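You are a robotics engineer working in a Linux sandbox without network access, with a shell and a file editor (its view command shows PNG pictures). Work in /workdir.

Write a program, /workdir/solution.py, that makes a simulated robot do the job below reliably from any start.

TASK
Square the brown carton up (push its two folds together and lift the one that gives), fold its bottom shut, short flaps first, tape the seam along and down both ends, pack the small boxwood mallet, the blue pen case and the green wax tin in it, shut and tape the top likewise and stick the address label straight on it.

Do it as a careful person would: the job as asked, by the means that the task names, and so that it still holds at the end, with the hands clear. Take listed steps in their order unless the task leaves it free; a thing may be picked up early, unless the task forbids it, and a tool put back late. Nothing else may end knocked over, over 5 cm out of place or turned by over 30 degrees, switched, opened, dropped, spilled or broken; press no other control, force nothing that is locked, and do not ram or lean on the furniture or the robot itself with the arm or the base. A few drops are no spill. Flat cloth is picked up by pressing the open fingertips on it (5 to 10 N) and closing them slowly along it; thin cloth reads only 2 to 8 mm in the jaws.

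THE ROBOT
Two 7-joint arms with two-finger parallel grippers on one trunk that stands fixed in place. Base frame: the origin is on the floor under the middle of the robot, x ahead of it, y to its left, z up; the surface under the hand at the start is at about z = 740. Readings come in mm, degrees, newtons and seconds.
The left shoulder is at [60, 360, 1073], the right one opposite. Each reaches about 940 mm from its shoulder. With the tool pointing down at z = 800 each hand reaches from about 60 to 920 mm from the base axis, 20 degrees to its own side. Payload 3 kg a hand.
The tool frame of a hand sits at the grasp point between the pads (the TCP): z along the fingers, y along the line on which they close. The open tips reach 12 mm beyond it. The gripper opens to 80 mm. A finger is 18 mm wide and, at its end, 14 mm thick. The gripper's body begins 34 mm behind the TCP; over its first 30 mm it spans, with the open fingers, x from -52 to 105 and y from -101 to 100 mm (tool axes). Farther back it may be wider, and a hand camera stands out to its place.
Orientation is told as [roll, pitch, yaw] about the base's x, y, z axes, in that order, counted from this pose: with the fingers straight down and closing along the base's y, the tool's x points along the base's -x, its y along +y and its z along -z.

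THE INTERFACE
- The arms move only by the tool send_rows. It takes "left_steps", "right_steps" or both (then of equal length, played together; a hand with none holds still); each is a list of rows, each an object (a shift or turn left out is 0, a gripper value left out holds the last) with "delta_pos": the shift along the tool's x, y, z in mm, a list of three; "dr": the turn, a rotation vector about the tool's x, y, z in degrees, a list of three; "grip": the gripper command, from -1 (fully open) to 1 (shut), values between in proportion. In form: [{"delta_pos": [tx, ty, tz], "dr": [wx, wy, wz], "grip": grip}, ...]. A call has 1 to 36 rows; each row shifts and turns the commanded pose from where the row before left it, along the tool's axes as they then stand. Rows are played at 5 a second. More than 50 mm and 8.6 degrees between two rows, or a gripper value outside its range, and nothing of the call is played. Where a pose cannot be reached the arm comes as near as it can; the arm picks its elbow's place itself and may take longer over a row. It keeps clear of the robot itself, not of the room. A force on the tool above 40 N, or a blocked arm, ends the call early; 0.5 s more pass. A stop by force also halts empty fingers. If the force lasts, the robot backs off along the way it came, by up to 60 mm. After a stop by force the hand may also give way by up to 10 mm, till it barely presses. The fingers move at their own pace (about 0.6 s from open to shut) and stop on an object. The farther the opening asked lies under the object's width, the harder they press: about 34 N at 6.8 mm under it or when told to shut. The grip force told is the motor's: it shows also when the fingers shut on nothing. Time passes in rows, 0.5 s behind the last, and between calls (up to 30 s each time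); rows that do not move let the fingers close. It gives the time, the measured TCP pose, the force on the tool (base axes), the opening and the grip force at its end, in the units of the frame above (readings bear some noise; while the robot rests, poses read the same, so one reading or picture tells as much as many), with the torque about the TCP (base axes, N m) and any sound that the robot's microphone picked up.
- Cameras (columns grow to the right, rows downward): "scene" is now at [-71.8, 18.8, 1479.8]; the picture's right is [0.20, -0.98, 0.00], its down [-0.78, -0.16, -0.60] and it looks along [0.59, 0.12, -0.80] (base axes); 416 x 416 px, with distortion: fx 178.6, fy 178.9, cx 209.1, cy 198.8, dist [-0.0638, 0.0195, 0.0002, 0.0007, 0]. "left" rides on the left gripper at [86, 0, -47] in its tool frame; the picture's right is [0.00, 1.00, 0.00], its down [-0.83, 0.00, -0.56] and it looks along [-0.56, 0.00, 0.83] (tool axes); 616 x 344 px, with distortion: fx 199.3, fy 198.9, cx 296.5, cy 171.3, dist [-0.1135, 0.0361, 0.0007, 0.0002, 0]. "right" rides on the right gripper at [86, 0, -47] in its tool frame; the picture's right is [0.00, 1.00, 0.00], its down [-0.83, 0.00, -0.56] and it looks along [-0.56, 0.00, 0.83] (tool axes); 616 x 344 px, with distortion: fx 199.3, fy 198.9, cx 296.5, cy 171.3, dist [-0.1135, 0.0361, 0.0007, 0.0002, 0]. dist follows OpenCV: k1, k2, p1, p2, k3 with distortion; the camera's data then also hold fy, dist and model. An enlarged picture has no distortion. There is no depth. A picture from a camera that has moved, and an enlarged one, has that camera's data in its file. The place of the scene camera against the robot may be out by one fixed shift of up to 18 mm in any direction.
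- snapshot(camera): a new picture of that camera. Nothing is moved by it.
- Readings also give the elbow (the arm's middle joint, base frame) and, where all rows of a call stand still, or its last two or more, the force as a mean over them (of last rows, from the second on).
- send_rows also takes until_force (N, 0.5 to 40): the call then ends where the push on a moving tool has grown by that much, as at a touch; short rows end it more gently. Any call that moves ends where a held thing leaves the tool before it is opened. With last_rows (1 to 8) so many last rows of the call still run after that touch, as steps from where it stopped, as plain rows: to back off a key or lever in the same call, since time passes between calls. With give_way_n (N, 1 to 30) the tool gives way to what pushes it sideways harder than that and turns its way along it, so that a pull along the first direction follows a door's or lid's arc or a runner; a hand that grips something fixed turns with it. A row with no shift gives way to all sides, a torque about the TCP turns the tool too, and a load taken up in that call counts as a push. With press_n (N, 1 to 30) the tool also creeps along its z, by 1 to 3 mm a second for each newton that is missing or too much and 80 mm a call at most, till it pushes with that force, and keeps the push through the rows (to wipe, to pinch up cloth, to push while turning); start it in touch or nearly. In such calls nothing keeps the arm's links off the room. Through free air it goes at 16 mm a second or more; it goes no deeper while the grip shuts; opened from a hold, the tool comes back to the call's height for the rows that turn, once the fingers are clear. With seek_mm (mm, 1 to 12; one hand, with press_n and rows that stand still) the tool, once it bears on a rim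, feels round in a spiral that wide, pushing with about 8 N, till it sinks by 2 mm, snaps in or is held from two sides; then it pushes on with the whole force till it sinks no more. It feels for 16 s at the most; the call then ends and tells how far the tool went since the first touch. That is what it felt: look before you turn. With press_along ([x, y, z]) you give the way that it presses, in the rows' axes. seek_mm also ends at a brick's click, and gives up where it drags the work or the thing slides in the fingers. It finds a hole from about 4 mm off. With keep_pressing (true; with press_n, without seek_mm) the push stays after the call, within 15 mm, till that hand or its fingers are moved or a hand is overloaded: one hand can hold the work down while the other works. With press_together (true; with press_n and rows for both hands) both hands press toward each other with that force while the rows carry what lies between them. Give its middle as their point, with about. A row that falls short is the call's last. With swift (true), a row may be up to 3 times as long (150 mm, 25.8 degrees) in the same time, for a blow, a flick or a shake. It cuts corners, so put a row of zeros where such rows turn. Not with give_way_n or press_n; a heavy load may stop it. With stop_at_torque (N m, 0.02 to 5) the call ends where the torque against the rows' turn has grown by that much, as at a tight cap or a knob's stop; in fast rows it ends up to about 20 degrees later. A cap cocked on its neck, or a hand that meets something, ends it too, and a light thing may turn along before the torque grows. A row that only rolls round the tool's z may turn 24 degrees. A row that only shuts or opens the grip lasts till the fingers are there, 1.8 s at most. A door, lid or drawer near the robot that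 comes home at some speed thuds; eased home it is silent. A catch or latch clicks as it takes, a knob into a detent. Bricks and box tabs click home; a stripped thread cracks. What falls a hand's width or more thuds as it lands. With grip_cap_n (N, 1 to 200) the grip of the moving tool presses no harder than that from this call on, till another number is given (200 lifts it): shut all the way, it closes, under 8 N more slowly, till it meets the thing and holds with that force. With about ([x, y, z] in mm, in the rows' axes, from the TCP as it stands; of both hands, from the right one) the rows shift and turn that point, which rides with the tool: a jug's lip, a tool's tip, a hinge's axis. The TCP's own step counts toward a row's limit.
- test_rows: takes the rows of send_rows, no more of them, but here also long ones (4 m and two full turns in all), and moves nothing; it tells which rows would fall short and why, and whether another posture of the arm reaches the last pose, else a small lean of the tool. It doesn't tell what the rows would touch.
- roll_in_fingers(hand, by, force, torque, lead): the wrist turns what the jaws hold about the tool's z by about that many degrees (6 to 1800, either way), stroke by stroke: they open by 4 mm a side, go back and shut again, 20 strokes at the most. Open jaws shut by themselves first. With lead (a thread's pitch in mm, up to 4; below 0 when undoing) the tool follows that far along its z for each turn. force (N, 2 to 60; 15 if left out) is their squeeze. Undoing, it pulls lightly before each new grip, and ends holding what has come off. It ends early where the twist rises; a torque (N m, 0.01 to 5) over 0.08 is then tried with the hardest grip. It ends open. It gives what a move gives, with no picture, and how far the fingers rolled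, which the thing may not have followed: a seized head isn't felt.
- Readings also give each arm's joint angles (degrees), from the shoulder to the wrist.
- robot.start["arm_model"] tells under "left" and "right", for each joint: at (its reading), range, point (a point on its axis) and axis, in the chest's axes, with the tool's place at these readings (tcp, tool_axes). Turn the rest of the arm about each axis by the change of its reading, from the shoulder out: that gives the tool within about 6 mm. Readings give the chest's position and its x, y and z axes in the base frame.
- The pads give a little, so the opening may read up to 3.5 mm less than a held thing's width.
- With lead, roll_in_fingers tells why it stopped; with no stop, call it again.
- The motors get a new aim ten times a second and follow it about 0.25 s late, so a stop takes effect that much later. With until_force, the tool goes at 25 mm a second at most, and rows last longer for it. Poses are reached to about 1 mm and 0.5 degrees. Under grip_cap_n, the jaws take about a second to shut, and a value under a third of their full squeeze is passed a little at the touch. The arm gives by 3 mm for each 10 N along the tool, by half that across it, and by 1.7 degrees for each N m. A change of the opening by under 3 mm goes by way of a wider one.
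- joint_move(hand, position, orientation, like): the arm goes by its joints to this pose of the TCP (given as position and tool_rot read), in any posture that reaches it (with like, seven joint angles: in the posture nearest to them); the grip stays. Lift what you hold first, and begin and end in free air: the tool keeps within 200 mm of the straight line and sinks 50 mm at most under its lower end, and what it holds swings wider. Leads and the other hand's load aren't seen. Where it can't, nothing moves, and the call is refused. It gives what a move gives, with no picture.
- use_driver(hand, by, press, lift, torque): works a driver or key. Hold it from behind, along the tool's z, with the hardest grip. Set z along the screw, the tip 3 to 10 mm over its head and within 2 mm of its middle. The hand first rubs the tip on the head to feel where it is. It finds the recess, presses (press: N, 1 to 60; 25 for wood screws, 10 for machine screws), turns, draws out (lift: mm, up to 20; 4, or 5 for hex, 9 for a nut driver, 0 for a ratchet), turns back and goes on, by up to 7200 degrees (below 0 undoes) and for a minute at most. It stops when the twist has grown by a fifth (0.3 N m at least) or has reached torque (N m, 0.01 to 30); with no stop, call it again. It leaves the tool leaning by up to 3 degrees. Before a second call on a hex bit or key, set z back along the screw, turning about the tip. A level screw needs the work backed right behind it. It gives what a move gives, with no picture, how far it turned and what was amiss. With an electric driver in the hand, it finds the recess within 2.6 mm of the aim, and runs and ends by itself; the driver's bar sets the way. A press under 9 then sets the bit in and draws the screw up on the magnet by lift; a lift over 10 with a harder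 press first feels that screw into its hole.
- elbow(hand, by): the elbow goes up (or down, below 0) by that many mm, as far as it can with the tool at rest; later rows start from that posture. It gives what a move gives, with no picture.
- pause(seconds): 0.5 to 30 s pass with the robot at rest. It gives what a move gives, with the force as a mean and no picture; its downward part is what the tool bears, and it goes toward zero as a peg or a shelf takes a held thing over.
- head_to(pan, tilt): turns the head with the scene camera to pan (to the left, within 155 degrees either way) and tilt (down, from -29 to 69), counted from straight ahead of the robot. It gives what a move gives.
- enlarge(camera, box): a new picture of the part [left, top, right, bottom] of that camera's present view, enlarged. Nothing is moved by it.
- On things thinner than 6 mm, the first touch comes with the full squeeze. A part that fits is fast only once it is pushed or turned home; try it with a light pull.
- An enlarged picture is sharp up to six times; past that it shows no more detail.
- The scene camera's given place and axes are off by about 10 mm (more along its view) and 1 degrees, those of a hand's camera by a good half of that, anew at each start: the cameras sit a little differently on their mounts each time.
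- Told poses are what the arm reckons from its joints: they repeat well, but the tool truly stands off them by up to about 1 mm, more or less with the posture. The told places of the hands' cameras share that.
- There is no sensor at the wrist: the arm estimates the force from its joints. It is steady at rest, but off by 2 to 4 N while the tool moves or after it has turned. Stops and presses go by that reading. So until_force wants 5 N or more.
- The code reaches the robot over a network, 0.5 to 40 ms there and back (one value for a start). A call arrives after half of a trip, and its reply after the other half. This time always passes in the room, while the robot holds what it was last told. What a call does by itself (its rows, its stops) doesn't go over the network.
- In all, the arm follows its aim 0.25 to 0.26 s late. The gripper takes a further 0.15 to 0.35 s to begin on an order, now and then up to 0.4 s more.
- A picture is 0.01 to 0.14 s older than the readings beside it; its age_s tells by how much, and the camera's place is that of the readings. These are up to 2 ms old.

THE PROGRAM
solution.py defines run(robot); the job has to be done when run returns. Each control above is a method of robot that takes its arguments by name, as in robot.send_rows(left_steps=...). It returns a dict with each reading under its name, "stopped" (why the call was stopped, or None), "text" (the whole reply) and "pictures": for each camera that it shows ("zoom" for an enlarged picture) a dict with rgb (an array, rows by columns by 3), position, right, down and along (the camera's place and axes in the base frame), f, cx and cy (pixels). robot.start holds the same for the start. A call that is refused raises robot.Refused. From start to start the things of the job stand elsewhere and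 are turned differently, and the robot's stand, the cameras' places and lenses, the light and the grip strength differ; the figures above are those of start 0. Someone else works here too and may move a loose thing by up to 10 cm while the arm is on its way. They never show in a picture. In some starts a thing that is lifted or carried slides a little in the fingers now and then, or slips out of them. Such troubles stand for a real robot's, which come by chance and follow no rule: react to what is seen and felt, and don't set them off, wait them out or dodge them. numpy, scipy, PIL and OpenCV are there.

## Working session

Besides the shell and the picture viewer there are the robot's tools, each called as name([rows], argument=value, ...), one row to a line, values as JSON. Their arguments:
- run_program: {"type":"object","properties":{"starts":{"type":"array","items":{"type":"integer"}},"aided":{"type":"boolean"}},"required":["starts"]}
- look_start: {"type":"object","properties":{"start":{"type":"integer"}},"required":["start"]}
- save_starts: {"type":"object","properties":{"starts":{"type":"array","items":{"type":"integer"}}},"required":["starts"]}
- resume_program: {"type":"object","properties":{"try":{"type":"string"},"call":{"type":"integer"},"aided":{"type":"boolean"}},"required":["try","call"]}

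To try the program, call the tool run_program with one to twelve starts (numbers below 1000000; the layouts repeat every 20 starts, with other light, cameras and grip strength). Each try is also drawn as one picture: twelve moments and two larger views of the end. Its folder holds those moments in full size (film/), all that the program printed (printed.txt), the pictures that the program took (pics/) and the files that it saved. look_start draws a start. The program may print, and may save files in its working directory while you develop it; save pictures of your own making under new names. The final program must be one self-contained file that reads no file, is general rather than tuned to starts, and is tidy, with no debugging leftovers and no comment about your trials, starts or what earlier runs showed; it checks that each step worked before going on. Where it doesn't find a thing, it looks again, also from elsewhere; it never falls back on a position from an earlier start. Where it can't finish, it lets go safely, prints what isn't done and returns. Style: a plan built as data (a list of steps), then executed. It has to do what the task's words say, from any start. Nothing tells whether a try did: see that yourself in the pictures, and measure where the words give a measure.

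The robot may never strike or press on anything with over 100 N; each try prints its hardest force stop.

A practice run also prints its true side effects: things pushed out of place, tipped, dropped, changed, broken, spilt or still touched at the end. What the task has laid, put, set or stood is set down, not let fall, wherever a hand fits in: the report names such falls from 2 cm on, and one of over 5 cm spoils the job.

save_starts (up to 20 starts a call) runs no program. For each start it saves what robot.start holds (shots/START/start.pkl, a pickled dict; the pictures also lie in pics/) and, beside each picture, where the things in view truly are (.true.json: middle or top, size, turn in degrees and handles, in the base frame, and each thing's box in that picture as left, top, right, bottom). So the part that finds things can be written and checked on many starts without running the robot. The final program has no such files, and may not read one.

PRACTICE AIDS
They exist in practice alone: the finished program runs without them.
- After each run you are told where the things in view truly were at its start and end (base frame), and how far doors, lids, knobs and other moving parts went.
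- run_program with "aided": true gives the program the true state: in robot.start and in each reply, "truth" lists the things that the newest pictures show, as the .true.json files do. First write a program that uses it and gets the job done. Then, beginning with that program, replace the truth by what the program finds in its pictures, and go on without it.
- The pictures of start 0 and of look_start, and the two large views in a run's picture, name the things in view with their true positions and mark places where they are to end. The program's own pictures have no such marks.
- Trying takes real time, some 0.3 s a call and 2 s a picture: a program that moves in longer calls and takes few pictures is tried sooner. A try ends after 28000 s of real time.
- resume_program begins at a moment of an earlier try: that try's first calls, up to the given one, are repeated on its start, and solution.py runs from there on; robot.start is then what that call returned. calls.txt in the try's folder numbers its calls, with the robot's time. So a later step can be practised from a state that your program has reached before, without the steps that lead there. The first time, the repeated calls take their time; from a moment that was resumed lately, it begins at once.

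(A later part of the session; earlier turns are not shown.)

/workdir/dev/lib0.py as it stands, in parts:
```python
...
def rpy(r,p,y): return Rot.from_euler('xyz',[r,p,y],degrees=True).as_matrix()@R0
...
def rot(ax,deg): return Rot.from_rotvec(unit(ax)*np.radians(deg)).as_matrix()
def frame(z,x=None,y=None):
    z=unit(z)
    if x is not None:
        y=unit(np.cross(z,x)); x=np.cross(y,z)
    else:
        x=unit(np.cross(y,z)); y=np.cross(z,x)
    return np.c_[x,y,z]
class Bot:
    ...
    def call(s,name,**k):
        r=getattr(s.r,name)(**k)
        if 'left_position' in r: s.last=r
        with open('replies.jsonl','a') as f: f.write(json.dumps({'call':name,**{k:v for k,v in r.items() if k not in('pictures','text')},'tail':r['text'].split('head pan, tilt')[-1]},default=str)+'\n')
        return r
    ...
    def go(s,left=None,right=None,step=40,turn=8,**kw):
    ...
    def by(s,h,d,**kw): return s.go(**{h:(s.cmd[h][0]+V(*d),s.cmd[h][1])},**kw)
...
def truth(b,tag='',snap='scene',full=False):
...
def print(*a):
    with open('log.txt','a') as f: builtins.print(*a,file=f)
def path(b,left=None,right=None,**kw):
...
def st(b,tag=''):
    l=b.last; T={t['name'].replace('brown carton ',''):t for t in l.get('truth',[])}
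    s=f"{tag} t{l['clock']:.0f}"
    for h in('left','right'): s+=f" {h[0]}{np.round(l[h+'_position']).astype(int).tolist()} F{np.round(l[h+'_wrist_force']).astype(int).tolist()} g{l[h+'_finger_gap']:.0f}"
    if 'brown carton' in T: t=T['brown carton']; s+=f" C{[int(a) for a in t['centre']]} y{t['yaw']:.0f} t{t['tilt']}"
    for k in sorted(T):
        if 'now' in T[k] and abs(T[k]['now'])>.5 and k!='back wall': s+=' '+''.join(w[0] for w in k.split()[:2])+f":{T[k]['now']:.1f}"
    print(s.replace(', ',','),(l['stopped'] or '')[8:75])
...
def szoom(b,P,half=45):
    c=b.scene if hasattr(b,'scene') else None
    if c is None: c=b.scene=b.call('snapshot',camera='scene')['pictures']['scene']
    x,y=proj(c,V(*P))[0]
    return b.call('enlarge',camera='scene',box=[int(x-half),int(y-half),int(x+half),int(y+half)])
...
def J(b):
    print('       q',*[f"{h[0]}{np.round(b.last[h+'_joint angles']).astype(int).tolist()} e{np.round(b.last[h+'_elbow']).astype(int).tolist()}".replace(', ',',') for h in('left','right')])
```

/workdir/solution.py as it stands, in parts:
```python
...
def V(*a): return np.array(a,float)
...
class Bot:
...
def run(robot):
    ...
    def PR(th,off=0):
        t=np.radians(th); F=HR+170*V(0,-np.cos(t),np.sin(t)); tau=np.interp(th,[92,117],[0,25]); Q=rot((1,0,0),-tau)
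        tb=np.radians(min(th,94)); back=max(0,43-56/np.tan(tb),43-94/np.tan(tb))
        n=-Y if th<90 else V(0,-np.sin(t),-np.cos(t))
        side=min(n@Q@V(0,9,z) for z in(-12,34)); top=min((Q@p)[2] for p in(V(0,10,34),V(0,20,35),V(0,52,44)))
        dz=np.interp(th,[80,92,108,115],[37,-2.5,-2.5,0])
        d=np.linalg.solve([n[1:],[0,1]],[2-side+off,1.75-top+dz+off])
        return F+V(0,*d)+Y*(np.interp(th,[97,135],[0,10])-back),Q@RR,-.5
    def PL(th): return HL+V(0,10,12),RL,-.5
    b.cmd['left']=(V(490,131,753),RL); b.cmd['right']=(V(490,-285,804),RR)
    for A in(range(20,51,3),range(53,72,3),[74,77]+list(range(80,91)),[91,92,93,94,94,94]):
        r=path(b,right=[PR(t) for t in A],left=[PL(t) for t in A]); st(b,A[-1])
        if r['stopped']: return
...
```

resume_program(try="runs/014_start0", call=8, aided=true)

```text
start 0: the program ran to its end; ended at 22 s after 4 calls; force stops 1, the hardest at 40 N; side effects: order box right is still touched; order box left is still touched; picture: runs/023_start0/film.png
truly, at the start (base frame, mm): brown carton middle [410.0, -5.0, 742.0], turned -90.0 degrees; small boxwood mallet middle [299.0, 252.0, 765.0], turned 0.0 degrees; brown carton inside top [365.0, -5.0, 828.0], turned -90.0 degrees; blue pen case middle [463.0, 255.0, 752.0], turned -88.0 degrees; green wax tin middle [385.0, 210.0, 752.0], turned -90.0 degrees; address label middle [570.0, 235.0, 815.0], turned -90.0 degrees; brown carton left wall middle [410.0, 30.0, 749.0], turned to 2.0 degrees (shut 90.0, open 0.0); brown carton left bottom flap middle [320.0, 30.0, 749.0], turned to 0.0 degrees (shut 90.0, open 0.0); brown carton left top flap middle [500.0, 30.0, 749.0], turned to 0.0 degrees (shut 90.0, open 0.0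); brown carton front bottom flap middle [316.0, -5.0, 742.0], turned to 0.0 degrees (shut 90.0, open 0.0); brown carton front top flap middle [504.0, -5.0, 742.0], turned to 0.0 degrees (shut 90.0, open 0.0); brown carton back wall middle [410.0, -175.0, 752.0], turned to 178.0 degrees (shut 90.0, open 0.0); label feeder middle [596.0, 235.0, 777.0], turned -90.0 degrees; brown carton back bottom flap middle [316.0, -175.0, 752.0], turned to 0.0 degrees (shut 90.0, open 0.0); brown carton back top flap middle [504.0, -175.0, 752.0], turned to 0.0 degrees (shut 90.0, open 0.0)
truly, at the end (base frame, mm): brown carton middle [493.0, -25.0, 742.0], turned -90.0 degrees; small boxwood mallet middle [299.0, 252.0, 765.0], turned 0.0 degrees; blue pen case middle [463.0, 255.0, 752.0], turned -88.0 degrees; green wax tin middle [385.0, 210.0, 752.0], turned -90.0 degrees; brown carton right wall middle [493.0, -161.0, 827.0], turned to 80.7 degrees (shut 90.0, open 0.0); brown carton left wall middle [493.0, 83.0, 828.0], turned to 80.7 degrees (shut 90.0, open 0.0); brown carton right bottom flap middle [403.0, -160.0, 827.0], turned to 0.1 degrees (shut 90.0, open 0.0); brown carton right top flap middle [583.0, -160.0, 827.0], turned to -0.0 degrees (shut 90.0, open 0.0); brown carton left bottom flap middle [403.0, 83.0, 828.0], turned to 0.0 degrees (shut 90.0, open 0.0); brown carton left top flap middle [583.0, 83.0, 828.0], turned to 0.0 degrees (shut 90.0, open 0.0); brown carton back wall middle [493.0, -52.0, 913.0], turned to 99.3 degrees (shut 90.0, open 0.0); label feeder middle [596.0, 235.0, 777.0], turned -90.0 degrees; brown carton back bottom flap middle [399.0, -52.0, 913.0], turned to 0.0 degrees (shut 90.0, open 0.0); brown carton back top flap middle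 [587.0, -52.0, 913.0], turned to 0.0 degrees (shut 90.0, open 0.0); brown carton front bottom flap middle [399.0, -25.0, 742.0], turned to 0.3 degrees (shut 90.0, open 0.0); brown carton front top flap middle [587.0, -25.0, 742.0], turned to 0.2 degrees (shut 90.0, open 0.0)
truly, parts that move: brown carton left wall turns from 90 (shut) to 0 (open) degrees: 2 at the start, 2 to 80.7 on the way, 80.7 at the end; brown carton left bottom flap turns from 90 (shut) to 0 (open) degrees: 0 at the start, 0 to 0 on the way, 0 at the end; brown carton left top flap turns from 90 (shut) to 0 (open) degrees: 0 at the start, 0 to 0 on the way, 0 at the end; brown carton front bottom flap turns from 90 (shut) to 0 (open) degrees: 0 at the start, 0 to 0.3 on the way, 0.3 at the end; brown carton front top flap turns from 90 (shut) to 0 (open) degrees: 0 at the start, 0 to 0.2 on the way, 0.2 at the end; brown carton back wall turns from 90 (shut) to 0 (open) degrees: 178 at the start, 99.3 to 178 on the way, 99.3 at the end; brown carton back bottom flap turns from 90 (shut) to 0 (open) degrees: 0 at the start, 0 to 0 on the way, 0 at the end; brown carton back top flap turns from 90 (shut) to 0 (open) degrees: 0 at the start, 0 to 0 on the way, 0 at the end
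```

```bash
cd /workdir; dev/out
```

```text
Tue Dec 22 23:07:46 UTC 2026
 C[492, 3, 744] y-90 t1 bb:0 bw:163.3 fb:0.3 lb:0 lt:0 lw:16.7 rb:0.1 rt:-0 rw:16.7 
50 t18 l[490,134,754] F[1,2,-4] g60 r[490,-238,879] F[-1,-4,2] g60 C[492,2,742] y-90 t0 lw:50.5 rw:50.5 
71 t20 l[492,137,759] F[2,13,9] g60 r[490,-211,908] F[-1,-10,1] g60 C[493,-6,745] y-90 t2 lw:62.9 rw:62.9 
90 t22 l[492,138,759] F[2,4,0] g60 r[491,-185,905] F[0,-4,3] g60 C[493,-25,742] y-90 t0 lw:80.7 rw:80.7 in row 10 (right hand): the force on the tool passed its limit at 4
12 21.9 s send_rows
```

```bash
cd /workdir; python3 - <<'E'
s=open('solution.py').read()
s=s.replace("back=max(0,43-56/np.tan(tb),43-94/np.tan(tb))","back=0")
s=s.replace("    def PL(th): return HL+V(0,10,12),RL,-.5\n",'''    def PL(th):
        t=np.radians(th); up=np.interp(th,[56,72],[0,32])
        return HL+V(0,11+max(0,43-(56+up)/np.tan(t),43-(94+up)/np.tan(t))+np.interp(th,[45,60],[-1,3]),12+up),RL,-.5
''')
open('solution.py','w').write(s)
E
```

```text
(no output)
```

resume_program(try="runs/014_start0", call=8, aided=true)

```text
start 0: the program ran to its end; ended at 86 s after 33 calls; force stops 0; side effects: order box back bottom is still touched; picture: runs/024_start0/film.png
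truly, at the start (base frame, mm): brown carton middle [410.0, -5.0, 742.0], turned -90.0 degrees; small boxwood mallet middle [299.0, 252.0, 765.0], turned 0.0 degrees; brown carton inside top [365.0, -5.0, 828.0], turned -90.0 degrees; blue pen case middle [463.0, 255.0, 752.0], turned -88.0 degrees; green wax tin middle [385.0, 210.0, 752.0], turned -90.0 degrees; address label middle [570.0, 235.0, 815.0], turned -90.0 degrees; brown carton left wall middle [410.0, 30.0, 749.0], turned to 2.0 degrees (shut 90.0, open 0.0); brown carton left bottom flap middle [320.0, 30.0, 749.0], turned to 0.0 degrees (shut 90.0, open 0.0); brown carton left top flap middle [500.0, 30.0, 749.0], turned to 0.0 degrees (shut 90.0, open 0.0); brown carton front bottom flap middle [316.0, -5.0, 742.0], turned to 0.0 degrees (shut 90.0, open 0.0); brown carton front top flap middle [504.0, -5.0, 742.0], turned to 0.0 degrees (shut 90.0, open 0.0); brown carton back wall middle [410.0, -175.0, 752.0], turned to 178.0 degrees (shut 90.0, open 0.0); label feeder middle [596.0, 235.0, 777.0], turned -90.0 degrees; brown carton back bottom flap middle [316.0, -175.0, 752.0], turned to 0.0 degrees (shut 90.0, open 0.0); brown carton back top flap middle [504.0, -175.0, 752.0], turned to 0.0 degrees (shut 90.0, open 0.0)
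truly, at the end (base frame, mm): brown carton middle [499.0, 28.0, 882.0], turned -180.0 degrees; small boxwood mallet middle [299.0, 252.0, 765.0], turned 0.0 degrees; brown carton inside top [501.0, -58.0, 926.0], turned -180.0 degrees; blue pen case middle [463.0, 255.0, 752.0], turned -88.0 degrees; green wax tin middle [385.0, 210.0, 752.0], turned -90.0 degrees; address label middle [571.0, 263.0, 815.0], turned -101.0 degrees; brown carton back bottom flap middle [494.0, -145.0, 975.0], turned to 0.2 degrees (shut 90.0, open 0.0); brown carton back wall middle [490.0, -145.0, 882.0], turned to 93.1 degrees (shut 90.0, open 0.0); brown carton left bottom flap middle [620.0, -59.0, 966.0], turned to -0.0 degrees (shut 90.0, open 0.0); brown carton right bottom flap middle [376.0, -58.0, 977.0], turned to 0.1 degrees (shut 90.0, open 0.0); brown carton front bottom flap middle [503.0, 28.0, 975.0], turned to 0.5 degrees (shut 90.0, open 0.0); brown carton left wall middle [616.0, -58.0, 876.0], turned to 86.9 degrees (shut 90.0, open 0.0); brown carton right wall middle [372.0, -58.0, 887.0], turned to 86.9 degrees (shut 90.0, open 0.0); brown carton back top flap middle [485.0, -146.0, 788.0], turned to -1.0 degrees (shut 90.0, open 0.0); brown carton left top flap middle [611.0, -58.0, 786.0], turned to 1.3 degrees (shut 90.0, open 0.0); brown carton right top flap middle [368.0, -58.0, 797.0], turned to 0.0 degrees (shut 90.0, open 0.0)
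truly, parts that move: brown carton left wall turns from 90 (shut) to 0 (open) degrees: 2 at the start, 2 to 135 on the way, 86.9 at the end; brown carton left bottom flap turns from 90 (shut) to 0 (open) degrees: 0 at the start, 0 to 0 on the way, -0 at the end; brown carton left top flap turns from 90 (shut) to 0 (open) degrees: 0 at the start, 0 to 7.5 on the way, 1.3 at the end; brown carton front bottom flap turns from 90 (shut) to 0 (open) degrees: 0 at the start, 0 to 0.5 on the way, 0.5 at the end; brown carton front top flap turns from 90 (shut) to 0 (open) degrees: 0 at the start, 0 to 0.1 on the way, 0.1 at the end; brown carton back wall turns from 90 (shut) to 0 (open) degrees: 178 at the start, 45 to 178 on the way, 93.1 at the end; brown carton back bottom flap turns from 90 (shut) to 0 (open) degrees: 0 at the start, -1.4 to 0.4 on the way, 0.2 at the end; brown carton back top flap turns from 90 (shut) to 0 (open) degrees: 0 at the start, -4 to 0 on the way, -1 at the end
```

```bash
cd /workdir; dev/out
```

```text
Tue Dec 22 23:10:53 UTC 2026
 C[492, 3, 744] y-90 t1 bb:0 bw:163.3 fb:0.3 lb:0 lt:0 lw:16.7 rb:0.1 rt:-0 rw:16.7 
50 t18 l[490,135,753] F[1,1,-5] g60 r[490,-238,878] F[0,-4,1] g60 C[492,3,743] y-90 t0 lw:49.9 rw:49.9 
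71 t20 l[490,150,784] F[3,2,-4] g60 r[490,-185,908] F[-2,-3,1] g60 C[492,6,742] y-90 t0 lw:69.8 rw:69.8 
90 t23 l[488,177,788] F[-4,-7,1] g59 r[490,-130,888] F[0,-4,5] g60 C[490,-3,742] y-90 t0 lw:92.3 rw:92.3 
94 t24 l[488,185,788] F[-4,-7,0] g59 r[490,-122,882] F[-1,-8,10] g60 C[490,-3,742] y-90 t0 lw:96.1 rw:96.1 
 t28 l[489,358,996] F[3,-2,-3] g60 r[490,-119,880] F[0,-1,3] g60 C[489,2,742] y-90 t0 lw:95.8 rw:95.8 
100 t29 l[489,358,996] F[2,-2,-3] g60 r[490,-104,879] F[2,1,3] g60 C[489,2,742] y-90 t0 lw:102.4 rw:102.4 
110 t32 l[489,358,996] F[3,-2,-4] g60 r[490,-77,877] F[0,-1,1] g60 C[490,4,742] y-90 t0 lw:112.8 rw:112.8 
120 t34 l[489,358,996] F[2,0,-2] g60 r[489,-49,874] F[0,-2,1] g60 C[489,9,742] y-90 t0 lw:120.9 rw:120.9 
130 t36 l[489,358,996] F[4,-3,-3] g60 r[489,-31,857] F[1,-2,2] g60 C[489,11,742] y-90 t0 lt:3.1 lw:131 rw:131 
135 t38 l[489,358,996] F[4,-1,-2] g60 r[490,-25,850] F[-1,-8,10] g60 C[488,11,742] y-91 t0 bt:-3.6 lt:7 lw:135 rw:135 
136 t39 l[489,358,996] F[3,-1,-2] g60 r[491,-25,850] F[-1,-11,14] g60 C[488,12,742] y-91 t0 bt:-3.8 lt:7.2 lw:135 rw:135 
137 t40 l[489,358,996] F[3,-1,-2] g60 r[491,-25,849] F[-1,-13,18] g60 C[488,13,742] y-91 t0 bt:-4 lt:7.4 lw:135 rw:135 
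 t61 l[489,358,996] F[2,-1,-2] g60 r[491,-24,849] F[-1,-11,18] g60 C[488,14,742] y-91 t0 bt:-4 lt:7.5 lw:135 rw:135 
      F [-1.2, -11.1, 17.7] T [-0.13, -0.01, -0.08] gap 59.8 []
 t64 l[489,358,996] F[2,-2,-2] g60 r[490,-125,885] F[-2,1,1] g60 C[487,14,742] y-91 t0 bt:-1.1 lw:94.1 rw:94.1 
 t68 l[479,299,1050] F[3,-1,-4] g60 r[400,-250,1000] F[0,0,0] g60 C[487,14,742] y-91 t0 lt:1.3 lw:94.1 rw:94.1 
 C[487, 14, 742] y-91 t0 bb:0 bw:85.9 lb:-0 lt:1.3 lw:94.1 rb:0.1 rt:0 rw:94.1 
 t70 l[479,299,1050] F[2,-2,-2] g60 r[338,27,950] F[-1,0,0] g80 C[487,14,742] y-91 t0 bt:-1.1 lt:1.3 lw:94.1 rw:94.1 
       q l[5,-20,3,143,1,57,-83] e[28,358,1398] r[28,-4,34,147,-75,38,35] e[79,-298,1393]
hook t72 l[479,299,1050] F[2,-2,-3] g60 r[385,26,929] F[-1,2,-2] g80 C[487,14,742] y-91 t0 bt:-1.1 lt:1.3 lw:94.1 rw:94.1 
       q l[5,-20,3,143,1,57,-83] e[28,358,1398] r[25,4,31,143,-84,38,38] e[124,-283,1384]
 t76 l[479,299,1050] F[2,-1,-3] g60 r[566,27,1054] F[-1,0,-2] g13 C[519,21,840] y-95 t47 bb:-1.4 bt:-1.1 lt:1.3 lw:91.4 rw:91.4 
pinch t77 l[479,299,1050] F[2,-2,-2] g60 r[562,27,1050] F[0,0,0] g3 C[527,20,839] y-92 t45 bt:-1.1 lt:1.3 lw:89 rw:89 
 t81 l[479,299,1050] F[2,-2,-1] g60 r[595,27,1013] F[0,1,0] g3 C[424,23,882] y-90 t88 bb:-1.3 bt:-1 lt:1.3 lw:87.2 rw:87.2 
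       q l[5,-20,3,143,1,57,-83] e[28,358,1398] r[12,25,28,96,-13,62,-46] e[246,-281,1330]
 t85 l[479,299,1050] F[2,-2,-3] g60 r[499,-145,1013] F[1,1,1] g3 C[498,27,882] y-180 t88 bb:-1.4 bt:-1 lt:1.3 lw:86.6 rw:86.6 
 t86 l[479,299,1050] F[2,-1,-4] g60 r[500,-145,1008] F[-2,0,8] g3 C[499,28,882] y-180 t90 bt:-1 lt:1.3 lw:86.9 rw:86.9 
       q l[5,-20,3,143,1,57,-83] e[28,358,1398] r[7,-6,19,135,2,50,24] e[102,-328,1395]
 C[499, 28, 882] y-180 t90 bb:0.2 bt:-1 bw:93.1 fb:0.5 lb:-0 lt:1.3 lw:86.9 rb:0.1 rt:0 rw:86.9 
{'back bottom flap': [492, -145, 932], 'left bottom flap': [618, -58, 923], 'right bottom flap': [374, -58, 934], 'front bottom flap': [501, 28, 932]}
41 86.0 s enlarge
```

```bash
cd /workdir
cat dev/lib0.py > solution.py; cat >> solution.py <<'E'
def run(robot):
    b=Bot(robot); Z=V(0,0,1); Y=V(0,1,0); X=V(1,0,0)
    b.go(right=b.cmd['right']+(.3,)); b.by('right',(0,0,70)); b.go(right=(V(500,-230,1050),rpy(0,0,90),-.5),left=(V(500,120,1050),rpy(0,0,-90),-.5))
    T=truth(b); print({k:v['pivot'] for k,v in T.items() if 'bottom' in k})
    C=V(*T['inside']['top']); C[2]=927; print(C,T['inside']['yaw'])
    def hand(sg,ph,off=0,tau=30,r=50):
        f=np.radians(ph); o=sg*Y; H=C+85*o; d=Z*np.cos(f)-o*np.sin(f); n=Z*np.sin(f)+o*np.cos(f)
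        R=rot(X,-sg*tau)@rpy(0,0,-90*sg)
        a,c=R@V(-9,0,12),R@V(9,0,12)
        p=H+r*d-a if n@a<=n@c else H+(r-18)*d-c
        return p+n*(1.75+off),R,-.5
    def both(A,off=0): r=path(b,left=[hand(1,a,off) for a in A],right=[hand(-1,a,off) for a in A]); st(b,A[-1]); return r
    b.go(left=hand(1,0,20),right=hand(-1,0,20)); b.call('pause',seconds=1); st(b); J(b)
    for A in([0,0,3,6],[10,15,20],[25,30,35,40,45],[50,55,60,65,70],[75,80,85,90]): both(A+A[-1:]*3)
    J(b); szoom(b,C,60)
    both(list(range(85,39,-5)),5); both([35,30,25],10)
    for i in range(2): b.call('pause',seconds=5); st(b)
    both(list(range(30,91,5))); b.call('pause',seconds=30); st(b)
    both(list(range(85,39,-5)),5); both([35,30,25],10)
    for i in range(2): b.call('pause',seconds=5); st(b)
    both(list(range(30,91,5))); b.by('left',(0,100,100))
    b.go(right=hand(-1,90,0,0,40))
    for A in([95,100,105,110],[115,120,125,130],[135,140,145,150]):
        r=path(b,right=[hand(-1,a,0,0,45) for a in A+A[-1:]*3],until_force=10); st(b,A[-1])
        if r['stopped']: break
    b.call('pause',seconds=5); szoom(b,C,60)
    b.by('right',(0,15,50),step=8); b.by('right',(0,0,60)); st(b); b.call('pause',seconds=5); st(b)
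E
```

```text
(no output)
```

resume_program(try="runs/024_start0", call=39, aided=true)

```text
start 0: the program ran to its end; ended at 188 s after 32 calls; force stops 0; side effects: none; picture: runs/025_start0/film.png
truly, at the start (base frame, mm): brown carton middle [410.0, -5.0, 742.0], turned -90.0 degrees; small boxwood mallet middle [299.0, 252.0, 765.0], turned 0.0 degrees; brown carton inside top [365.0, -5.0, 828.0], turned -90.0 degrees; blue pen case middle [463.0, 255.0, 752.0], turned -88.0 degrees; green wax tin middle [385.0, 210.0, 752.0], turned -90.0 degrees; address label middle [570.0, 235.0, 815.0], turned -90.0 degrees; brown carton left wall middle [410.0, 30.0, 749.0], turned to 2.0 degrees (shut 90.0, open 0.0); brown carton left bottom flap middle [320.0, 30.0, 749.0], turned to 0.0 degrees (shut 90.0, open 0.0); brown carton left top flap middle [500.0, 30.0, 749.0], turned to 0.0 degrees (shut 90.0, open 0.0); brown carton front bottom flap middle [316.0, -5.0, 742.0], turned to 0.0 degrees (shut 90.0, open 0.0); brown carton front top flap middle [504.0, -5.0, 742.0], turned to 0.0 degrees (shut 90.0, open 0.0); brown carton back wall middle [410.0, -175.0, 752.0], turned to 178.0 degrees (shut 90.0, open 0.0); label feeder middle [596.0, 235.0, 777.0], turned -90.0 degrees; brown carton back bottom flap middle [316.0, -175.0, 752.0], turned to 0.0 degrees (shut 90.0, open 0.0); brown carton back top flap middle [504.0, -175.0, 752.0], turned to 0.0 degrees (shut 90.0, open 0.0)
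truly, at the end (base frame, mm): brown carton middle [496.0, 46.0, 876.0], turned 180.0 degrees; small boxwood mallet middle [299.0, 252.0, 765.0], turned 0.0 degrees; brown carton inside top [496.0, -41.0, 921.0], turned 180.0 degrees; blue pen case middle [463.0, 255.0, 752.0], turned -88.0 degrees; green wax tin middle [385.0, 210.0, 752.0], turned -90.0 degrees; address label middle [571.0, 263.0, 815.0], turned -101.0 degrees; brown carton back bottom flap middle [489.0, -93.0, 953.0], turned to 52.6 degrees (shut 90.0, open 0.0); brown carton front bottom flap middle [496.0, 13.0, 955.0], turned to 49.0 degrees (shut 90.0, open 0.0); brown carton left bottom flap middle [615.0, -41.0, 966.0], turned to -1.4 degrees (shut 90.0, open 0.0); brown carton right bottom flap middle [369.0, -41.0, 966.0], turned to -1.5 degrees (shut 90.0, open 0.0); brown carton back wall middle [489.0, -128.0, 876.0], turned to 92.5 degrees (shut 90.0, open 0.0); brown carton left wall middle [614.0, -41.0, 876.0], turned to 87.5 degrees (shut 90.0, open 0.0); brown carton right wall middle [370.0, -41.0, 876.0], turned to 87.5 degrees (shut 90.0, open 0.0); brown carton front top flap middle [496.0, 44.0, 783.0], turned to 2.0 degrees (shut 90.0, open 0.0); brown carton back top flap middle [489.0, -128.0, 783.0], turned to -0.1 degrees (shut 90.0, open 0.0); brown carton left top flap middle [613.0, -41.0, 787.0], turned to 1.2 degrees (shut 90.0, open 0.0)
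truly, parts that move: brown carton left wall turns from 90 (shut) to 0 (open) degrees: 2 at the start, 2 to 135 on the way, 87.5 at the end; brown carton left bottom flap turns from 90 (shut) to 0 (open) degrees: 0 at the start, -4.6 to 0 on the way, -1.4 at the end; brown carton left top flap turns from 90 (shut) to 0 (open) degrees: 0 at the start, 0 to 7.5 on the way, 1.2 at the end; brown carton front bottom flap turns from 90 (shut) to 0 (open) degrees: 0 at the start, 0 to 83.9 on the way, 49 at the end; brown carton front top flap turns from 90 (shut) to 0 (open) degrees: 0 at the start, 0 to 2.7 on the way, 2 at the end; brown carton back wall turns from 90 (shut) to 0 (open) degrees: 178 at the start, 45 to 178 on the way, 92.5 at the end; brown carton back bottom flap turns from 90 (shut) to 0 (open) degrees: 0 at the start, -1.4 to 90.9 on the way, 52.6 at the end; brown carton back top flap turns from 90 (shut) to 0 (open) degrees: 0 at the start, -4 to 3.8 on the way, -0.1 at the end
```

```bash
cd /workdir; dev/out
```

```text
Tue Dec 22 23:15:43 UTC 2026
 C[496, 29, 876] y-180 t90 bb:0.2 bt:-1 bw:93.2 fb:0.5 ft:1.1 lb:0 lw:86.8 rb:0.1 rw:86.8 
{'back bottom flap': [487, -145, 927], 'front bottom flap': [496, 29, 927], 'left bottom flap': [614, -58, 923], 'right bottom flap': [370, -58, 923]}
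[496. -58. 927.] -180
 t94 l[496,63,982] F[3,-2,-1] g60 r[495,-178,980] F[0,0,2] g60 C[496,29,876] y-180 t90 bt:-1 ft:1.1 lt:1.3 lw:86.8 rw:86.8 
       q l[17,0,13,137,46,37,-96] e[129,319,1390] r[19,-7,-3,144,44,44,-107] e[102,-350,1397]
6 t96 l[497,39,983] F[3,3,-2] g60 r[496,-154,980] F[0,-4,1] g60 C[497,29,876] y-180 t90 bb:6.6 bt:-0.9 fb:6.8 ft:1.2 lt:1.3 lw:86.3 rw:86.3 
20 t98 l[498,28,981] F[2,6,0] g60 r[496,-144,978] F[0,-8,1] g60 C[498,29,876] y-180 t90 bb:18.8 bt:-0.9 fb:19.2 ft:1.2 lt:1.2 lw:86.3 rw:86.3 
45 t100 l[498,10,970] F[5,6,0] g60 r[496,-126,968] F[-1,-7,4] g60 C[498,29,876] y-180 t90 bb:44.6 bt:-0.9 fb:44 ft:1.2 lb:-0.7 lt:1.2 lw:86 rb:-0.7 rw:86 
70 t102 l[498,0,958] F[1,9,6] g60 r[496,-116,956] F[-2,-10,10] g60 C[498,30,876] y-180 t90 bb:66.2 bt:-0.9 fb:63.8 ft:1.4 lb:-2.5 lt:1.2 lw:86.2 rb:-2.9 rw:86.2 
90 t104 l[498,-3,951] F[0,10,13] g60 r[497,-113,950] F[-2,-9,21] g60 C[498,30,876] y-180 t90 bb:78.6 bt:-1.1 fb:77.1 ft:1.6 lb:-4.6 lt:1.2 lw:86.4 rb:-5.2 rw:86.4 
       q l[21,9,16,132,46,29,-92] e[170,293,1373] r[24,0,1,141,50,36,-105] e[137,-324,1388]
40 t107 l[497,14,975] F[2,-2,-2] g60 r[495,-130,972] F[0,2,0] g60 C[496,29,876] y-180 t90 bb:40.2 fb:39 ft:0.7 lb:-1.5 lt:1.2 lw:86.9 rb:-1.5 rw:86.9 
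25 t108 l[497,31,982] F[3,-2,-2] g60 r[495,-146,980] F[0,2,1] g60 C[496,29,876] y-180 t90 bb:40.2 fb:39 ft:0.7 lb:-1.5 lt:1.2 lw:86.9 rb:-1.5 rw:86.9 
 t113 l[497,31,982] F[3,-2,-2] g60 r[495,-146,980] F[0,1,1] g60 C[496,29,876] y-180 t90 bb:40.2 fb:39 ft:0.7 lb:-1.5 lt:1.2 lw:86.9 rb:-1.5 rw:86.9 
 t119 l[497,31,982] F[3,-2,-2] g60 r[495,-146,980] F[0,1,1] g60 C[496,29,876] y-180 t90 bb:40.2 fb:39 ft:0.7 lb:-1.5 lt:1.2 lw:86.9 rb:-1.5 rw:86.9 
90 t122 l[497,-4,948] F[2,5,10] g60 r[496,-112,948] F[-2,-5,17] g60 C[496,30,876] y-180 t90 bb:82.5 fb:81.4 ft:1.2 lb:-2.8 lt:1.2 lw:87.2 rb:-3.1 rw:87.2 
 t152 l[497,-4,947] F[1,4,7] g60 r[497,-111,946] F[0,-5,13] g60 C[496,30,876] y-180 t90 bb:85.6 fb:83.9 ft:1.2 lb:-2.3 lt:1.2 lw:87.4 rb:-3 rw:87.4 
40 t155 l[497,15,974] F[2,-3,-3] g60 r[495,-130,972] F[0,1,1] g60 C[496,29,876] y-180 t90 bb:50.3 fb:49.3 ft:0.7 lb:-1.4 lt:1.2 lw:87.3 rb:-1.5 rw:87.3 
25 t156 l[496,30,982] F[3,-2,-1] g60 r[496,-146,980] F[1,2,1] g60 C[496,29,876] y-180 t90 bb:50.3 fb:49.3 ft:0.7 lb:-1.4 lt:1.2 lw:87.3 rb:-1.5 rw:87.3 
 t162 l[496,30,982] F[3,-2,-2] g60 r[496,-146,980] F[1,2,1] g60 C[496,29,876] y-180 t90 bb:50.3 fb:49.3 ft:0.7 lb:-1.4 lt:1.2 lw:87.3 rb:-1.5 rw:87.3 
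 t167 l[496,30,982] F[3,-1,-1] g60 r[496,-146,980] F[1,2,1] g60 C[496,29,876] y-180 t90 bb:50.3 fb:49.3 ft:0.7 lb:-1.4 lt:1.2 lw:87.3 rb:-1.5 rw:87.3 
90 t170 l[497,-4,947] F[1,5,8] g60 r[496,-111,947] F[-2,-4,16] g60 C[497,30,876] y-180 t90 bb:84.8 fb:83.4 ft:1.2 lb:-2.2 lt:1.2 lw:87.4 rb:-2.6 rw:87.4 
110 t174 l[496,94,1043] F[3,-2,-1] g60 r[496,-105,942] F[0,-1,5] g60 C[496,29,876] y-180 t90 bb:89.1 fb:49.1 lb:-1.4 lt:1.2 lw:87.7 rb:-1.5 rw:87.7 in row 4 (right hand): the force on the tool changed by as much as 
 t183 l[497,94,1043] F[4,-1,-2] g60 r[495,-90,1049] F[1,0,0] g60 C[496,46,876] y180 t90 bb:52.6 fb:49 ft:2 lb:-1.4 lt:1.2 lw:87.5 rb:-1.5 rw:87.5 
 t188 l[496,94,1043] F[3,0,-2] g60 r[495,-90,1050] F[2,-1,0] g60 C[496,46,876] y180 t90 bb:52.6 fb:49 ft:2 lb:-1.4 lt:1.2 lw:87.5 rb:-1.5 rw:87.5 
71 188.1 s pause
```

```bash
cd /workdir
head -46 runs/025_start0/calls.txt | tail -8 | tr '\n' ';'
cat dev/lib0.py > solution.py; cat >> solution.py <<'E'
def run(robot):
    b=Bot(robot); Z=V(0,0,1); Y=V(0,1,0); X=V(1,0,0)
    T=truth(b); C=V(492,-58,927)
    def hand(o,H,ph,off=0,tau=30,r=50,side=1,g=-.5):
        f=np.radians(ph); d=Z*np.cos(f)-o*np.sin(f); n=side*(Z*np.sin(f)+o*np.cos(f))
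        R=rot(np.cross(Z,o),tau)@frame(-Z,x=o)
        a,c,e=R@V(-9*side,0,12),R@V(9*side,0,12),R@V(-9*side,0,12-(85-r))
        k=np.argmin([n@a,n@c,n@e])
        p=H+[r*d-a,(r-18)*d-c,85*d-e][k]
        return p+n*(1.75+off),R,g
    def both(A,o,w,dz=0,**k):
        r=path(b,left=[hand(o,C+w*o+dz*Z,a,**k) for a in A],right=[hand(-o,C-w*o+dz*Z,a,**k) for a in A]); st(b,A[-1]); return r
    def up(t,h): return (t[0]+Z*h,)+t[1:]
    k=dict(tau=20,r=65,side=-1)
    l,r=hand(Y,C+87*Y,0,10,**k),hand(-Y,C-87*Y,0,10,**k)
    b.go(left=up(l,50),right=up(r,50)); b.go(left=l,right=r); b.call('pause',seconds=1); st(b); J(b)
    for A in([0,-3,-6,-10,-15,-20],[-25,-30,-35,-40,-45],[-50,-55,-60,-65,-70,-75,-80]): both(A+A[-1:]*3,Y,87,**k)
    both(list(range(-75,-30,-5)),Y,87,off=4,**k)
    b.go(left=up(b.cmd['left'],70),right=up(b.cmd['right'],70)); st(b)
    szoom(b,C,60)
    k=dict(tau=25,r=60)
    l,r=hand(-X,C-122*X-4*Z,0,15,**k),hand(X,C+122*X-4*Z,0,15,**k)
    b.go(left=up(l,80),right=up(r,80)); b.go(left=l,right=r); b.call('pause',seconds=1); st(b); J(b)
    for A in([0,0,3,6],[10,15,20],[25,30,35,40,45],[50,55,60,65,70],[75,80,85,90]): both(A+A[-1:]*3,-X,122,-4,**k)
    J(b); szoom(b,C,60)
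    path(b,right=[hand(X,C+122*X-4*Z,a,4,**k) for a in range(85,40,-5)]); b.by('right',(0,0,100)); b.go(right=(V(550,-300,1080),rpy(0,0,90))); st(b)
    b.go(left=hand(-X,C-122*X-4*Z,90,tau=0,r=60))
    for A in([95,100],[105,110],[115,120],[125,130]):
        r=path(b,left=[hand(-X,C-122*X-4*Z,a,tau=0,r=60) for a in A+A[-1:]*3],until_force=10); st(b,A[-1])
        if r['stopped']: break
    b.call('pause',seconds=5); st(b); szoom(b,C,60)
    b.by('left',(0,0,50),step=8); b.by('left',(-10,0,60)); st(b); b.call('pause',seconds=5); st(b)
E
```

```text
39 85.9 s send_rows;40 87.4 s send_rows;41 88.3 s send_rows;42 91.3 s send_rows;43 91.3 s snapshot;44 92.7 s send_rows;45 94.2 s pause;46 96.2 s send_rows;
```

resume_program(try="runs/025_start0", call=42, aided=true)

```text
start 0: the program crashed; ended at 102 s after 7 calls; force stops 0; side effects: order box back bottom is still touched; order box front bottom is still touched; picture: runs/026_start0/film.png
truly, at the start (base frame, mm): brown carton middle [410.0, -5.0, 742.0], turned -90.0 degrees; small boxwood mallet middle [299.0, 252.0, 765.0], turned 0.0 degrees; brown carton inside top [365.0, -5.0, 828.0], turned -90.0 degrees; blue pen case middle [463.0, 255.0, 752.0], turned -88.0 degrees; green wax tin middle [385.0, 210.0, 752.0], turned -90.0 degrees; address label middle [570.0, 235.0, 815.0], turned -90.0 degrees; brown carton left wall middle [410.0, 30.0, 749.0], turned to 2.0 degrees (shut 90.0, open 0.0); brown carton left bottom flap middle [320.0, 30.0, 749.0], turned to 0.0 degrees (shut 90.0, open 0.0); brown carton left top flap middle [500.0, 30.0, 749.0], turned to 0.0 degrees (shut 90.0, open 0.0); brown carton front bottom flap middle [316.0, -5.0, 742.0], turned to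 0.0 degrees (shut 90.0, open 0.0); brown carton front top flap middle [504.0, -5.0, 742.0], turned to 0.0 degrees (shut 90.0, open 0.0); brown carton back wall middle [410.0, -175.0, 752.0], turned to 178.0 degrees (shut 90.0, open 0.0); label feeder middle [596.0, 235.0, 777.0], turned -90.0 degrees; brown carton back bottom flap middle [316.0, -175.0, 752.0], turned to 0.0 degrees (shut 90.0, open 0.0); brown carton back top flap middle [504.0, -175.0, 752.0], turned to 0.0 degrees (shut 90.0, open 0.0)
truly, at the end (base frame, mm): brown carton middle [496.0, 28.0, 876.0], turned 180.0 degrees; small boxwood mallet middle [299.0, 252.0, 765.0], turned 0.0 degrees; brown carton inside top [496.0, -59.0, 921.0], turned 180.0 degrees; blue pen case middle [463.0, 255.0, 752.0], turned -88.0 degrees; green wax tin middle [385.0, 210.0, 752.0], turned -90.0 degrees; address label middle [571.0, 263.0, 815.0], turned -101.0 degrees; brown carton back bottom flap middle [487.0, -188.0, 935.0], turned to -79.1 degrees (shut 90.0, open 0.0); brown carton front bottom flap middle [496.0, 70.0, 936.0], turned to -78.4 degrees (shut 90.0, open 0.0); brown carton back wall middle [487.0, -146.0, 876.0], turned to 93.0 degrees (shut 90.0, open 0.0); brown carton back top flap middle [487.0, -146.0, 783.0], turned to -0.0 degrees (shut 90.0, open 0.0); brown carton front top flap middle [496.0, 27.0, 783.0], turned to 0.7 degrees (shut 90.0, open 0.0); brown carton left bottom flap middle [613.0, -60.0, 966.0], turned to 0.0 degrees (shut 90.0, open 0.0); brown carton right bottom flap middle [370.0, -59.0, 966.0], turned to 0.1 degrees (shut 90.0, open 0.0); brown carton left wall middle [613.0, -60.0, 876.0], turned to 87.0 degrees (shut 90.0, open 0.0); brown carton right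 wall middle [370.0, -59.0, 876.0], turned to 87.0 degrees (shut 90.0, open 0.0); brown carton left top flap middle [612.0, -60.0, 787.0], turned to 1.2 degrees (shut 90.0, open 0.0)
truly, parts that move: brown carton left wall turns from 90 (shut) to 0 (open) degrees: 2 at the start, 2 to 87 on the way, 87 at the end; brown carton left bottom flap turns from 90 (shut) to 0 (open) degrees: 0 at the start, 0 to 0 on the way, 0 at the end; brown carton left top flap turns from 90 (shut) to 0 (open) degrees: 0 at the start, 0 to 1.3 on the way, 1.2 at the end; brown carton front bottom flap turns from 90 (shut) to 0 (open) degrees: 0 at the start, -78.4 to 0.5 on the way, -78.4 at the end; brown carton front top flap turns from 90 (shut) to 0 (open) degrees: 0 at the start, 0 to 1.1 on the way, 0.7 at the end; brown carton back wall turns from 90 (shut) to 0 (open) degrees: 178 at the start, 93 to 178 on the way, 93 at the end; brown carton back bottom flap turns from 90 (shut) to 0 (open) degrees: 0 at the start, -79.1 to 0.2 on the way, -79.1 at the end; brown carton back top flap turns from 90 (shut) to 0 (open) degrees: 0 at the start, 0 to 0 on the way, -0 at the end
Traceback (most recent call last):
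  File "solution.py", line 136, in run
    both(list(range(-75,-30,-5)),Y,87,off=4,**k)
    ~~~~^^^^^^^^^^^^^^^^^^^^^^^^^^^^^^^^^^^^^^^^
  File "solution.py", line 130, in both
    r=path(b,left=[hand(o,C+w*o+dz*Z,a,**k) for a in A],right=[hand(-o,C-w*o+dz*Z,a,**k) for a in A]); st(b,A[-1]); return r
  File "solution.py", line 95, in path
    if e>4+.5*np.linalg.norm(r[h+'_wrist_force']) or a>6: print('   RESYNC',h,round(e,1),round(a,1)); b.cmd[h]=(p,R)
                             ^
UnboundLocalError: cannot access local variable 'r' where it is not associated with a value
```

```bash
cd /workdir; dev/out
```

```text
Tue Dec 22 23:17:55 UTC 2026
 C[496, 29, 876] y-180 t90 bb:0.2 bw:93.2 fb:0.5 ft:1.1 lb:0 lt:1.3 lw:86.8 rb:0.1 rw:86.8 
 t95 l[492,6,1008] F[2,-3,-3] g60 r[493,-123,1007] F[-1,0,1] g60 C[496,29,876] y-180 t90 ft:1.1 lt:1.3 lw:86.8 rw:86.8 
       q l[19,2,18,130,25,39,-72] e[135,308,1387] r[20,-8,4,140,28,42,-85] e[95,-340,1397]
-20 t97 l[492,44,1004] F[3,-7,0] g60 r[492,-161,1003] F[1,7,2] g60 C[496,28,876] y180 t90 bb:-19.7 fb:-19.4 ft:1.1 lt:1.3 lw:86.9 rw:86.9 
-45 t99 l[492,68,990] F[2,-7,0] g60 r[492,-185,990] F[0,5,4] g60 C[496,28,876] y180 t90 bb:-43.8 fb:-43.4 ft:0.9 lt:1.2 lw:86.9 rw:86.9 
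-80 t102 l[492,88,956] F[2,-5,2] g60 r[492,-205,956] F[-1,3,5] g60 C[496,28,876] y180 t90 bb:-79.1 fb:-78.4 ft:0.7 lt:1.2 lw:87 rw:87 
49 101.8 s send_rows
```

View /workdir/view/m.png

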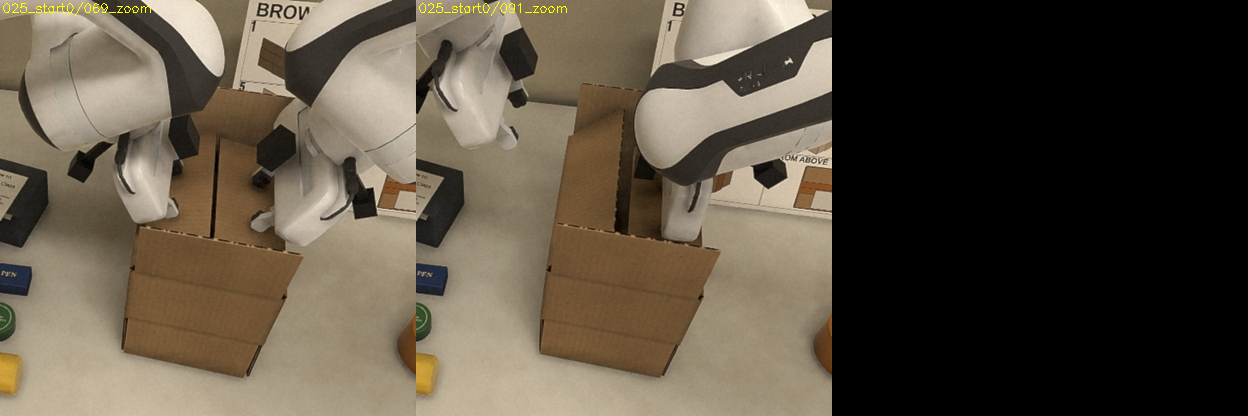

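```bash
cd /workdir; python3 - <<'E'
s=open('solution.py').read()
a=s.index("    l,r=hand(Y,C+87*Y,0,10"); e=s.index("    both(list(range(-75")
s=s[:a]+s[e:]
s=s.replace("range(-75,-30,-5)","range(-75,-30,5)")
open('solution.py','w').write(s)
E
```

```text
(no output)
```

resume_program(try="runs/026_start0", call=49, aided=true)

```text
start 0: the program ran to its end; ended at 148 s after 27 calls; force stops 0; side effects: none; picture: runs/027_start0/film.png
truly, at the start (base frame, mm): brown carton middle [410.0, -5.0, 742.0], turned -90.0 degrees; small boxwood mallet middle [299.0, 252.0, 765.0], turned 0.0 degrees; brown carton inside top [365.0, -5.0, 828.0], turned -90.0 degrees; blue pen case middle [463.0, 255.0, 752.0], turned -88.0 degrees; green wax tin middle [385.0, 210.0, 752.0], turned -90.0 degrees; address label middle [570.0, 235.0, 815.0], turned -90.0 degrees; brown carton left wall middle [410.0, 30.0, 749.0], turned to 2.0 degrees (shut 90.0, open 0.0); brown carton left bottom flap middle [320.0, 30.0, 749.0], turned to 0.0 degrees (shut 90.0, open 0.0); brown carton left top flap middle [500.0, 30.0, 749.0], turned to 0.0 degrees (shut 90.0, open 0.0); brown carton front bottom flap middle [316.0, -5.0, 742.0], turned to 0.0 degrees (shut 90.0, open 0.0); brown carton front top flap middle [504.0, -5.0, 742.0], turned to 0.0 degrees (shut 90.0, open 0.0); brown carton back wall middle [410.0, -175.0, 752.0], turned to 178.0 degrees (shut 90.0, open 0.0); label feeder middle [596.0, 235.0, 777.0], turned -90.0 degrees; brown carton back bottom flap middle [316.0, -175.0, 752.0], turned to 0.0 degrees (shut 90.0, open 0.0); brown carton back top flap middle [504.0, -175.0, 752.0], turned to 0.0 degrees (shut 90.0, open 0.0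)
truly, at the end (base frame, mm): brown carton middle [483.0, 29.0, 876.0], turned -180.0 degrees; small boxwood mallet middle [299.0, 252.0, 765.0], turned 0.0 degrees; brown carton inside top [484.0, -58.0, 921.0], turned -180.0 degrees; blue pen case middle [463.0, 255.0, 752.0], turned -88.0 degrees; green wax tin middle [385.0, 210.0, 752.0], turned -90.0 degrees; address label middle [571.0, 263.0, 815.0], turned -101.0 degrees; brown carton right bottom flap middle [404.0, -59.0, 931.0], turned to 79.0 degrees (shut 90.0, open 0.0); brown carton right wall middle [361.0, -59.0, 876.0], turned to 89.5 degrees (shut 90.0, open 0.0); brown carton front bottom flap middle [483.0, 56.0, 961.0], turned to -39.1 degrees (shut 90.0, open 0.0); brown carton back bottom flap middle [483.0, -173.0, 960.0], turned to -39.5 degrees (shut 90.0, open 0.0); brown carton back wall middle [483.0, -145.0, 876.0], turned to 90.5 degrees (shut 90.0, open 0.0); brown carton left bottom flap middle [574.0, -57.0, 953.0], turned to 45.6 degrees (shut 90.0, open 0.0); brown carton right top flap middle [361.0, -59.0, 787.0], turned to 0.0 degrees (shut 90.0, open 0.0); brown carton left wall middle [605.0, -57.0, 876.0], turned to 89.5 degrees (shut 90.0, open 0.0); brown carton front top flap middle [483.0, 28.0, 783.0], turned to 1.1 degrees (shut 90.0, open 0.0); brown carton back top flap middle [483.0, -145.0, 783.0], turned to 0.2 degrees (shut 90.0, open 0.0)
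truly, parts that move: brown carton left wall turns from 90 (shut) to 0 (open) degrees: 2 at the start, 2 to 89.7 on the way, 89.5 at the end; brown carton left bottom flap turns from 90 (shut) to 0 (open) degrees: 0 at the start, 0 to 89.8 on the way, 45.6 at the end; brown carton left top flap turns from 90 (shut) to 0 (open) degrees: 0 at the start, 0 to 1.3 on the way, 1.2 at the end; brown carton front bottom flap turns from 90 (shut) to 0 (open) degrees: 0 at the start, -78.4 to 0.5 on the way, -39.1 at the end; brown carton front top flap turns from 90 (shut) to 0 (open) degrees: 0 at the start, 0 to 1.3 on the way, 1.1 at the end; brown carton back wall turns from 90 (shut) to 0 (open) degrees: 178 at the start, 90.3 to 178 on the way, 90.5 at the end; brown carton back bottom flap turns from 90 (shut) to 0 (open) degrees: 0 at the start, -79.1 to 0.2 on the way, -39.5 at the end; brown carton back top flap turns from 90 (shut) to 0 (open) degrees: 0 at the start, -0.2 to 0.2 on the way, 0.2 at the end
```

```bash
cd /workdir; dev/out
```

```text
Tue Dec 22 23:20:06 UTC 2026
 C[496, 28, 876] y180 t90 bb:-79.1 bt:-0 bw:93 fb:-78.4 ft:0.7 lb:0 lt:1.2 lw:87 rb:0.1 rw:87 
-35 t104 l[492,57,996] F[3,-1,-3] g60 r[492,-173,996] F[0,0,1] g60 C[496,28,876] y180 t90 bb:-39.7 fb:-39.3 ft:0.9 lt:1.2 lw:86.9 rw:86.9 
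 t105 l[492,58,1066] F[3,-1,-2] g60 r[492,-173,1066] F[1,1,1] g60 C[496,28,876] y180 t90 bb:-39.7 fb:-39.3 ft:0.9 lt:1.2 lw:86.9 rw:86.9 
 t111 l[340,-58,989] F[0,0,0] g60 r[644,-58,988] F[-1,0,0] g60 C[496,28,876] y180 t90 bb:-39.7 fb:-39.3 ft:0.9 lt:1.2 lw:86.9 rw:86.9 
       q l[-18,-27,80,143,8,30,57] e[-37,243,1362] r[20,40,6,70,6,93,-155] e[308,-261,1261]
6 t113 l[361,-58,988] F[-2,-1,0] g60 r[623,-58,988] F[2,0,2] g60 C[492,28,876] y-180 t90 bb:-39.7 fb:-39.3 ft:0.9 lb:4.9 lt:1.2 lw:89.6 rb:5.6 rw:89.6 
20 t114 l[374,-58,986] F[-4,-1,2] g60 r[610,-59,985] F[5,2,0] g60 C[492,28,876] y-180 t90 bb:-39.7 fb:-39.3 ft:0.8 lb:18.3 lt:1.2 lw:89.5 rb:19.2 rw:89.5 
45 t117 l[397,-59,972] F[-3,0,5] g60 r[588,-59,973] F[4,1,4] g60 C[492,27,876] y-180 t90 bb:-39.7 fb:-39.3 ft:0.7 lb:44.2 lt:1.2 lw:89.5 rb:45.6 rw:89.5 
70 t119 l[410,-58,953] F[-5,0,4] g60 r[574,-59,954] F[5,-1,6] g60 C[492,27,876] y-180 t90 bb:-39.7 fb:-39.3 ft:0.7 lb:69.5 lt:1.2 lw:89.5 rb:71.5 rw:89.5 
90 t121 l[414,-58,940] F[-2,-1,6] g60 r[571,-58,940] F[3,0,5] g60 C[492,28,876] y-180 t90 bb:-39.7 fb:-39.3 ft:1 lb:89.8 lt:1.2 lw:89.5 rb:90.8 rw:89.5 
       q l[-52,-25,107,138,6,21,53] e[29,190,1350] r[20,29,8,96,8,78,-155] e[267,-272,1310]
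 t127 l[415,-58,939] F[0,-1,4] g60 r[550,-300,1078] F[0,0,2] g60 C[492,28,876] y-180 t90 bb:-39.7 fb:-39.2 ft:1 lb:45.8 lw:89.6 rb:91.6 rw:89.6 
100 t130 l[420,-58,928] F[0,-1,4] g60 r[550,-299,1078] F[0,0,1] g60 C[492,28,876] y-180 t90 bb:-39.7 fb:-39.2 ft:1.2 lb:45.7 lw:89.7 rb:103.4 rw:89.7 
110 t131 l[418,-58,922] F[2,1,4] g60 r[550,-299,1078] F[1,-1,0] g60 C[492,29,876] y-180 t90 bb:-39.7 fb:-39.2 ft:1.3 lb:45.7 lw:89.7 rb:112.9 rw:89.7 
120 t133 l[416,-58,915] F[-1,-1,6] g60 r[550,-299,1078] F[1,-1,0] g60 C[492,28,876] y-180 t90 bb:-39.7 fb:-39.2 ft:1.1 lb:45.7 lw:89.7 rb:122.5 rw:89.7 
130 t134 l[412,-58,909] F[0,2,3] g60 r[550,-299,1078] F[1,0,0] g60 C[492,28,876] y-180 t90 bb:-39.6 fb:-39.2 ft:1.2 lb:45.7 lw:89.7 rb:132.1 rw:89.7 
 t140 l[412,-58,909] F[0,2,3] g60 r[550,-299,1078] F[0,0,1] g60 C[492,28,876] y-180 t90 bb:-39.6 fb:-39.2 ft:1.1 lb:45.7 lw:89.7 rb:132.3 rw:89.7 
 t143 l[402,-58,1017] F[0,2,-2] g60 r[550,-300,1078] F[0,0,0] g60 C[483,29,876] y-180 t90 bb:-39.5 fb:-39.1 ft:1.1 lb:45.6 lw:89.5 rb:79 rw:89.5 
 t148 l[402,-58,1017] F[0,2,-1] g60 r[550,-300,1078] F[-1,-1,1] g60 C[483,29,876] y-180 t90 bb:-39.5 fb:-39.1 ft:1.1 lb:45.6 lw:89.5 rb:79 rw:89.5 
76 148.3 s pause
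```

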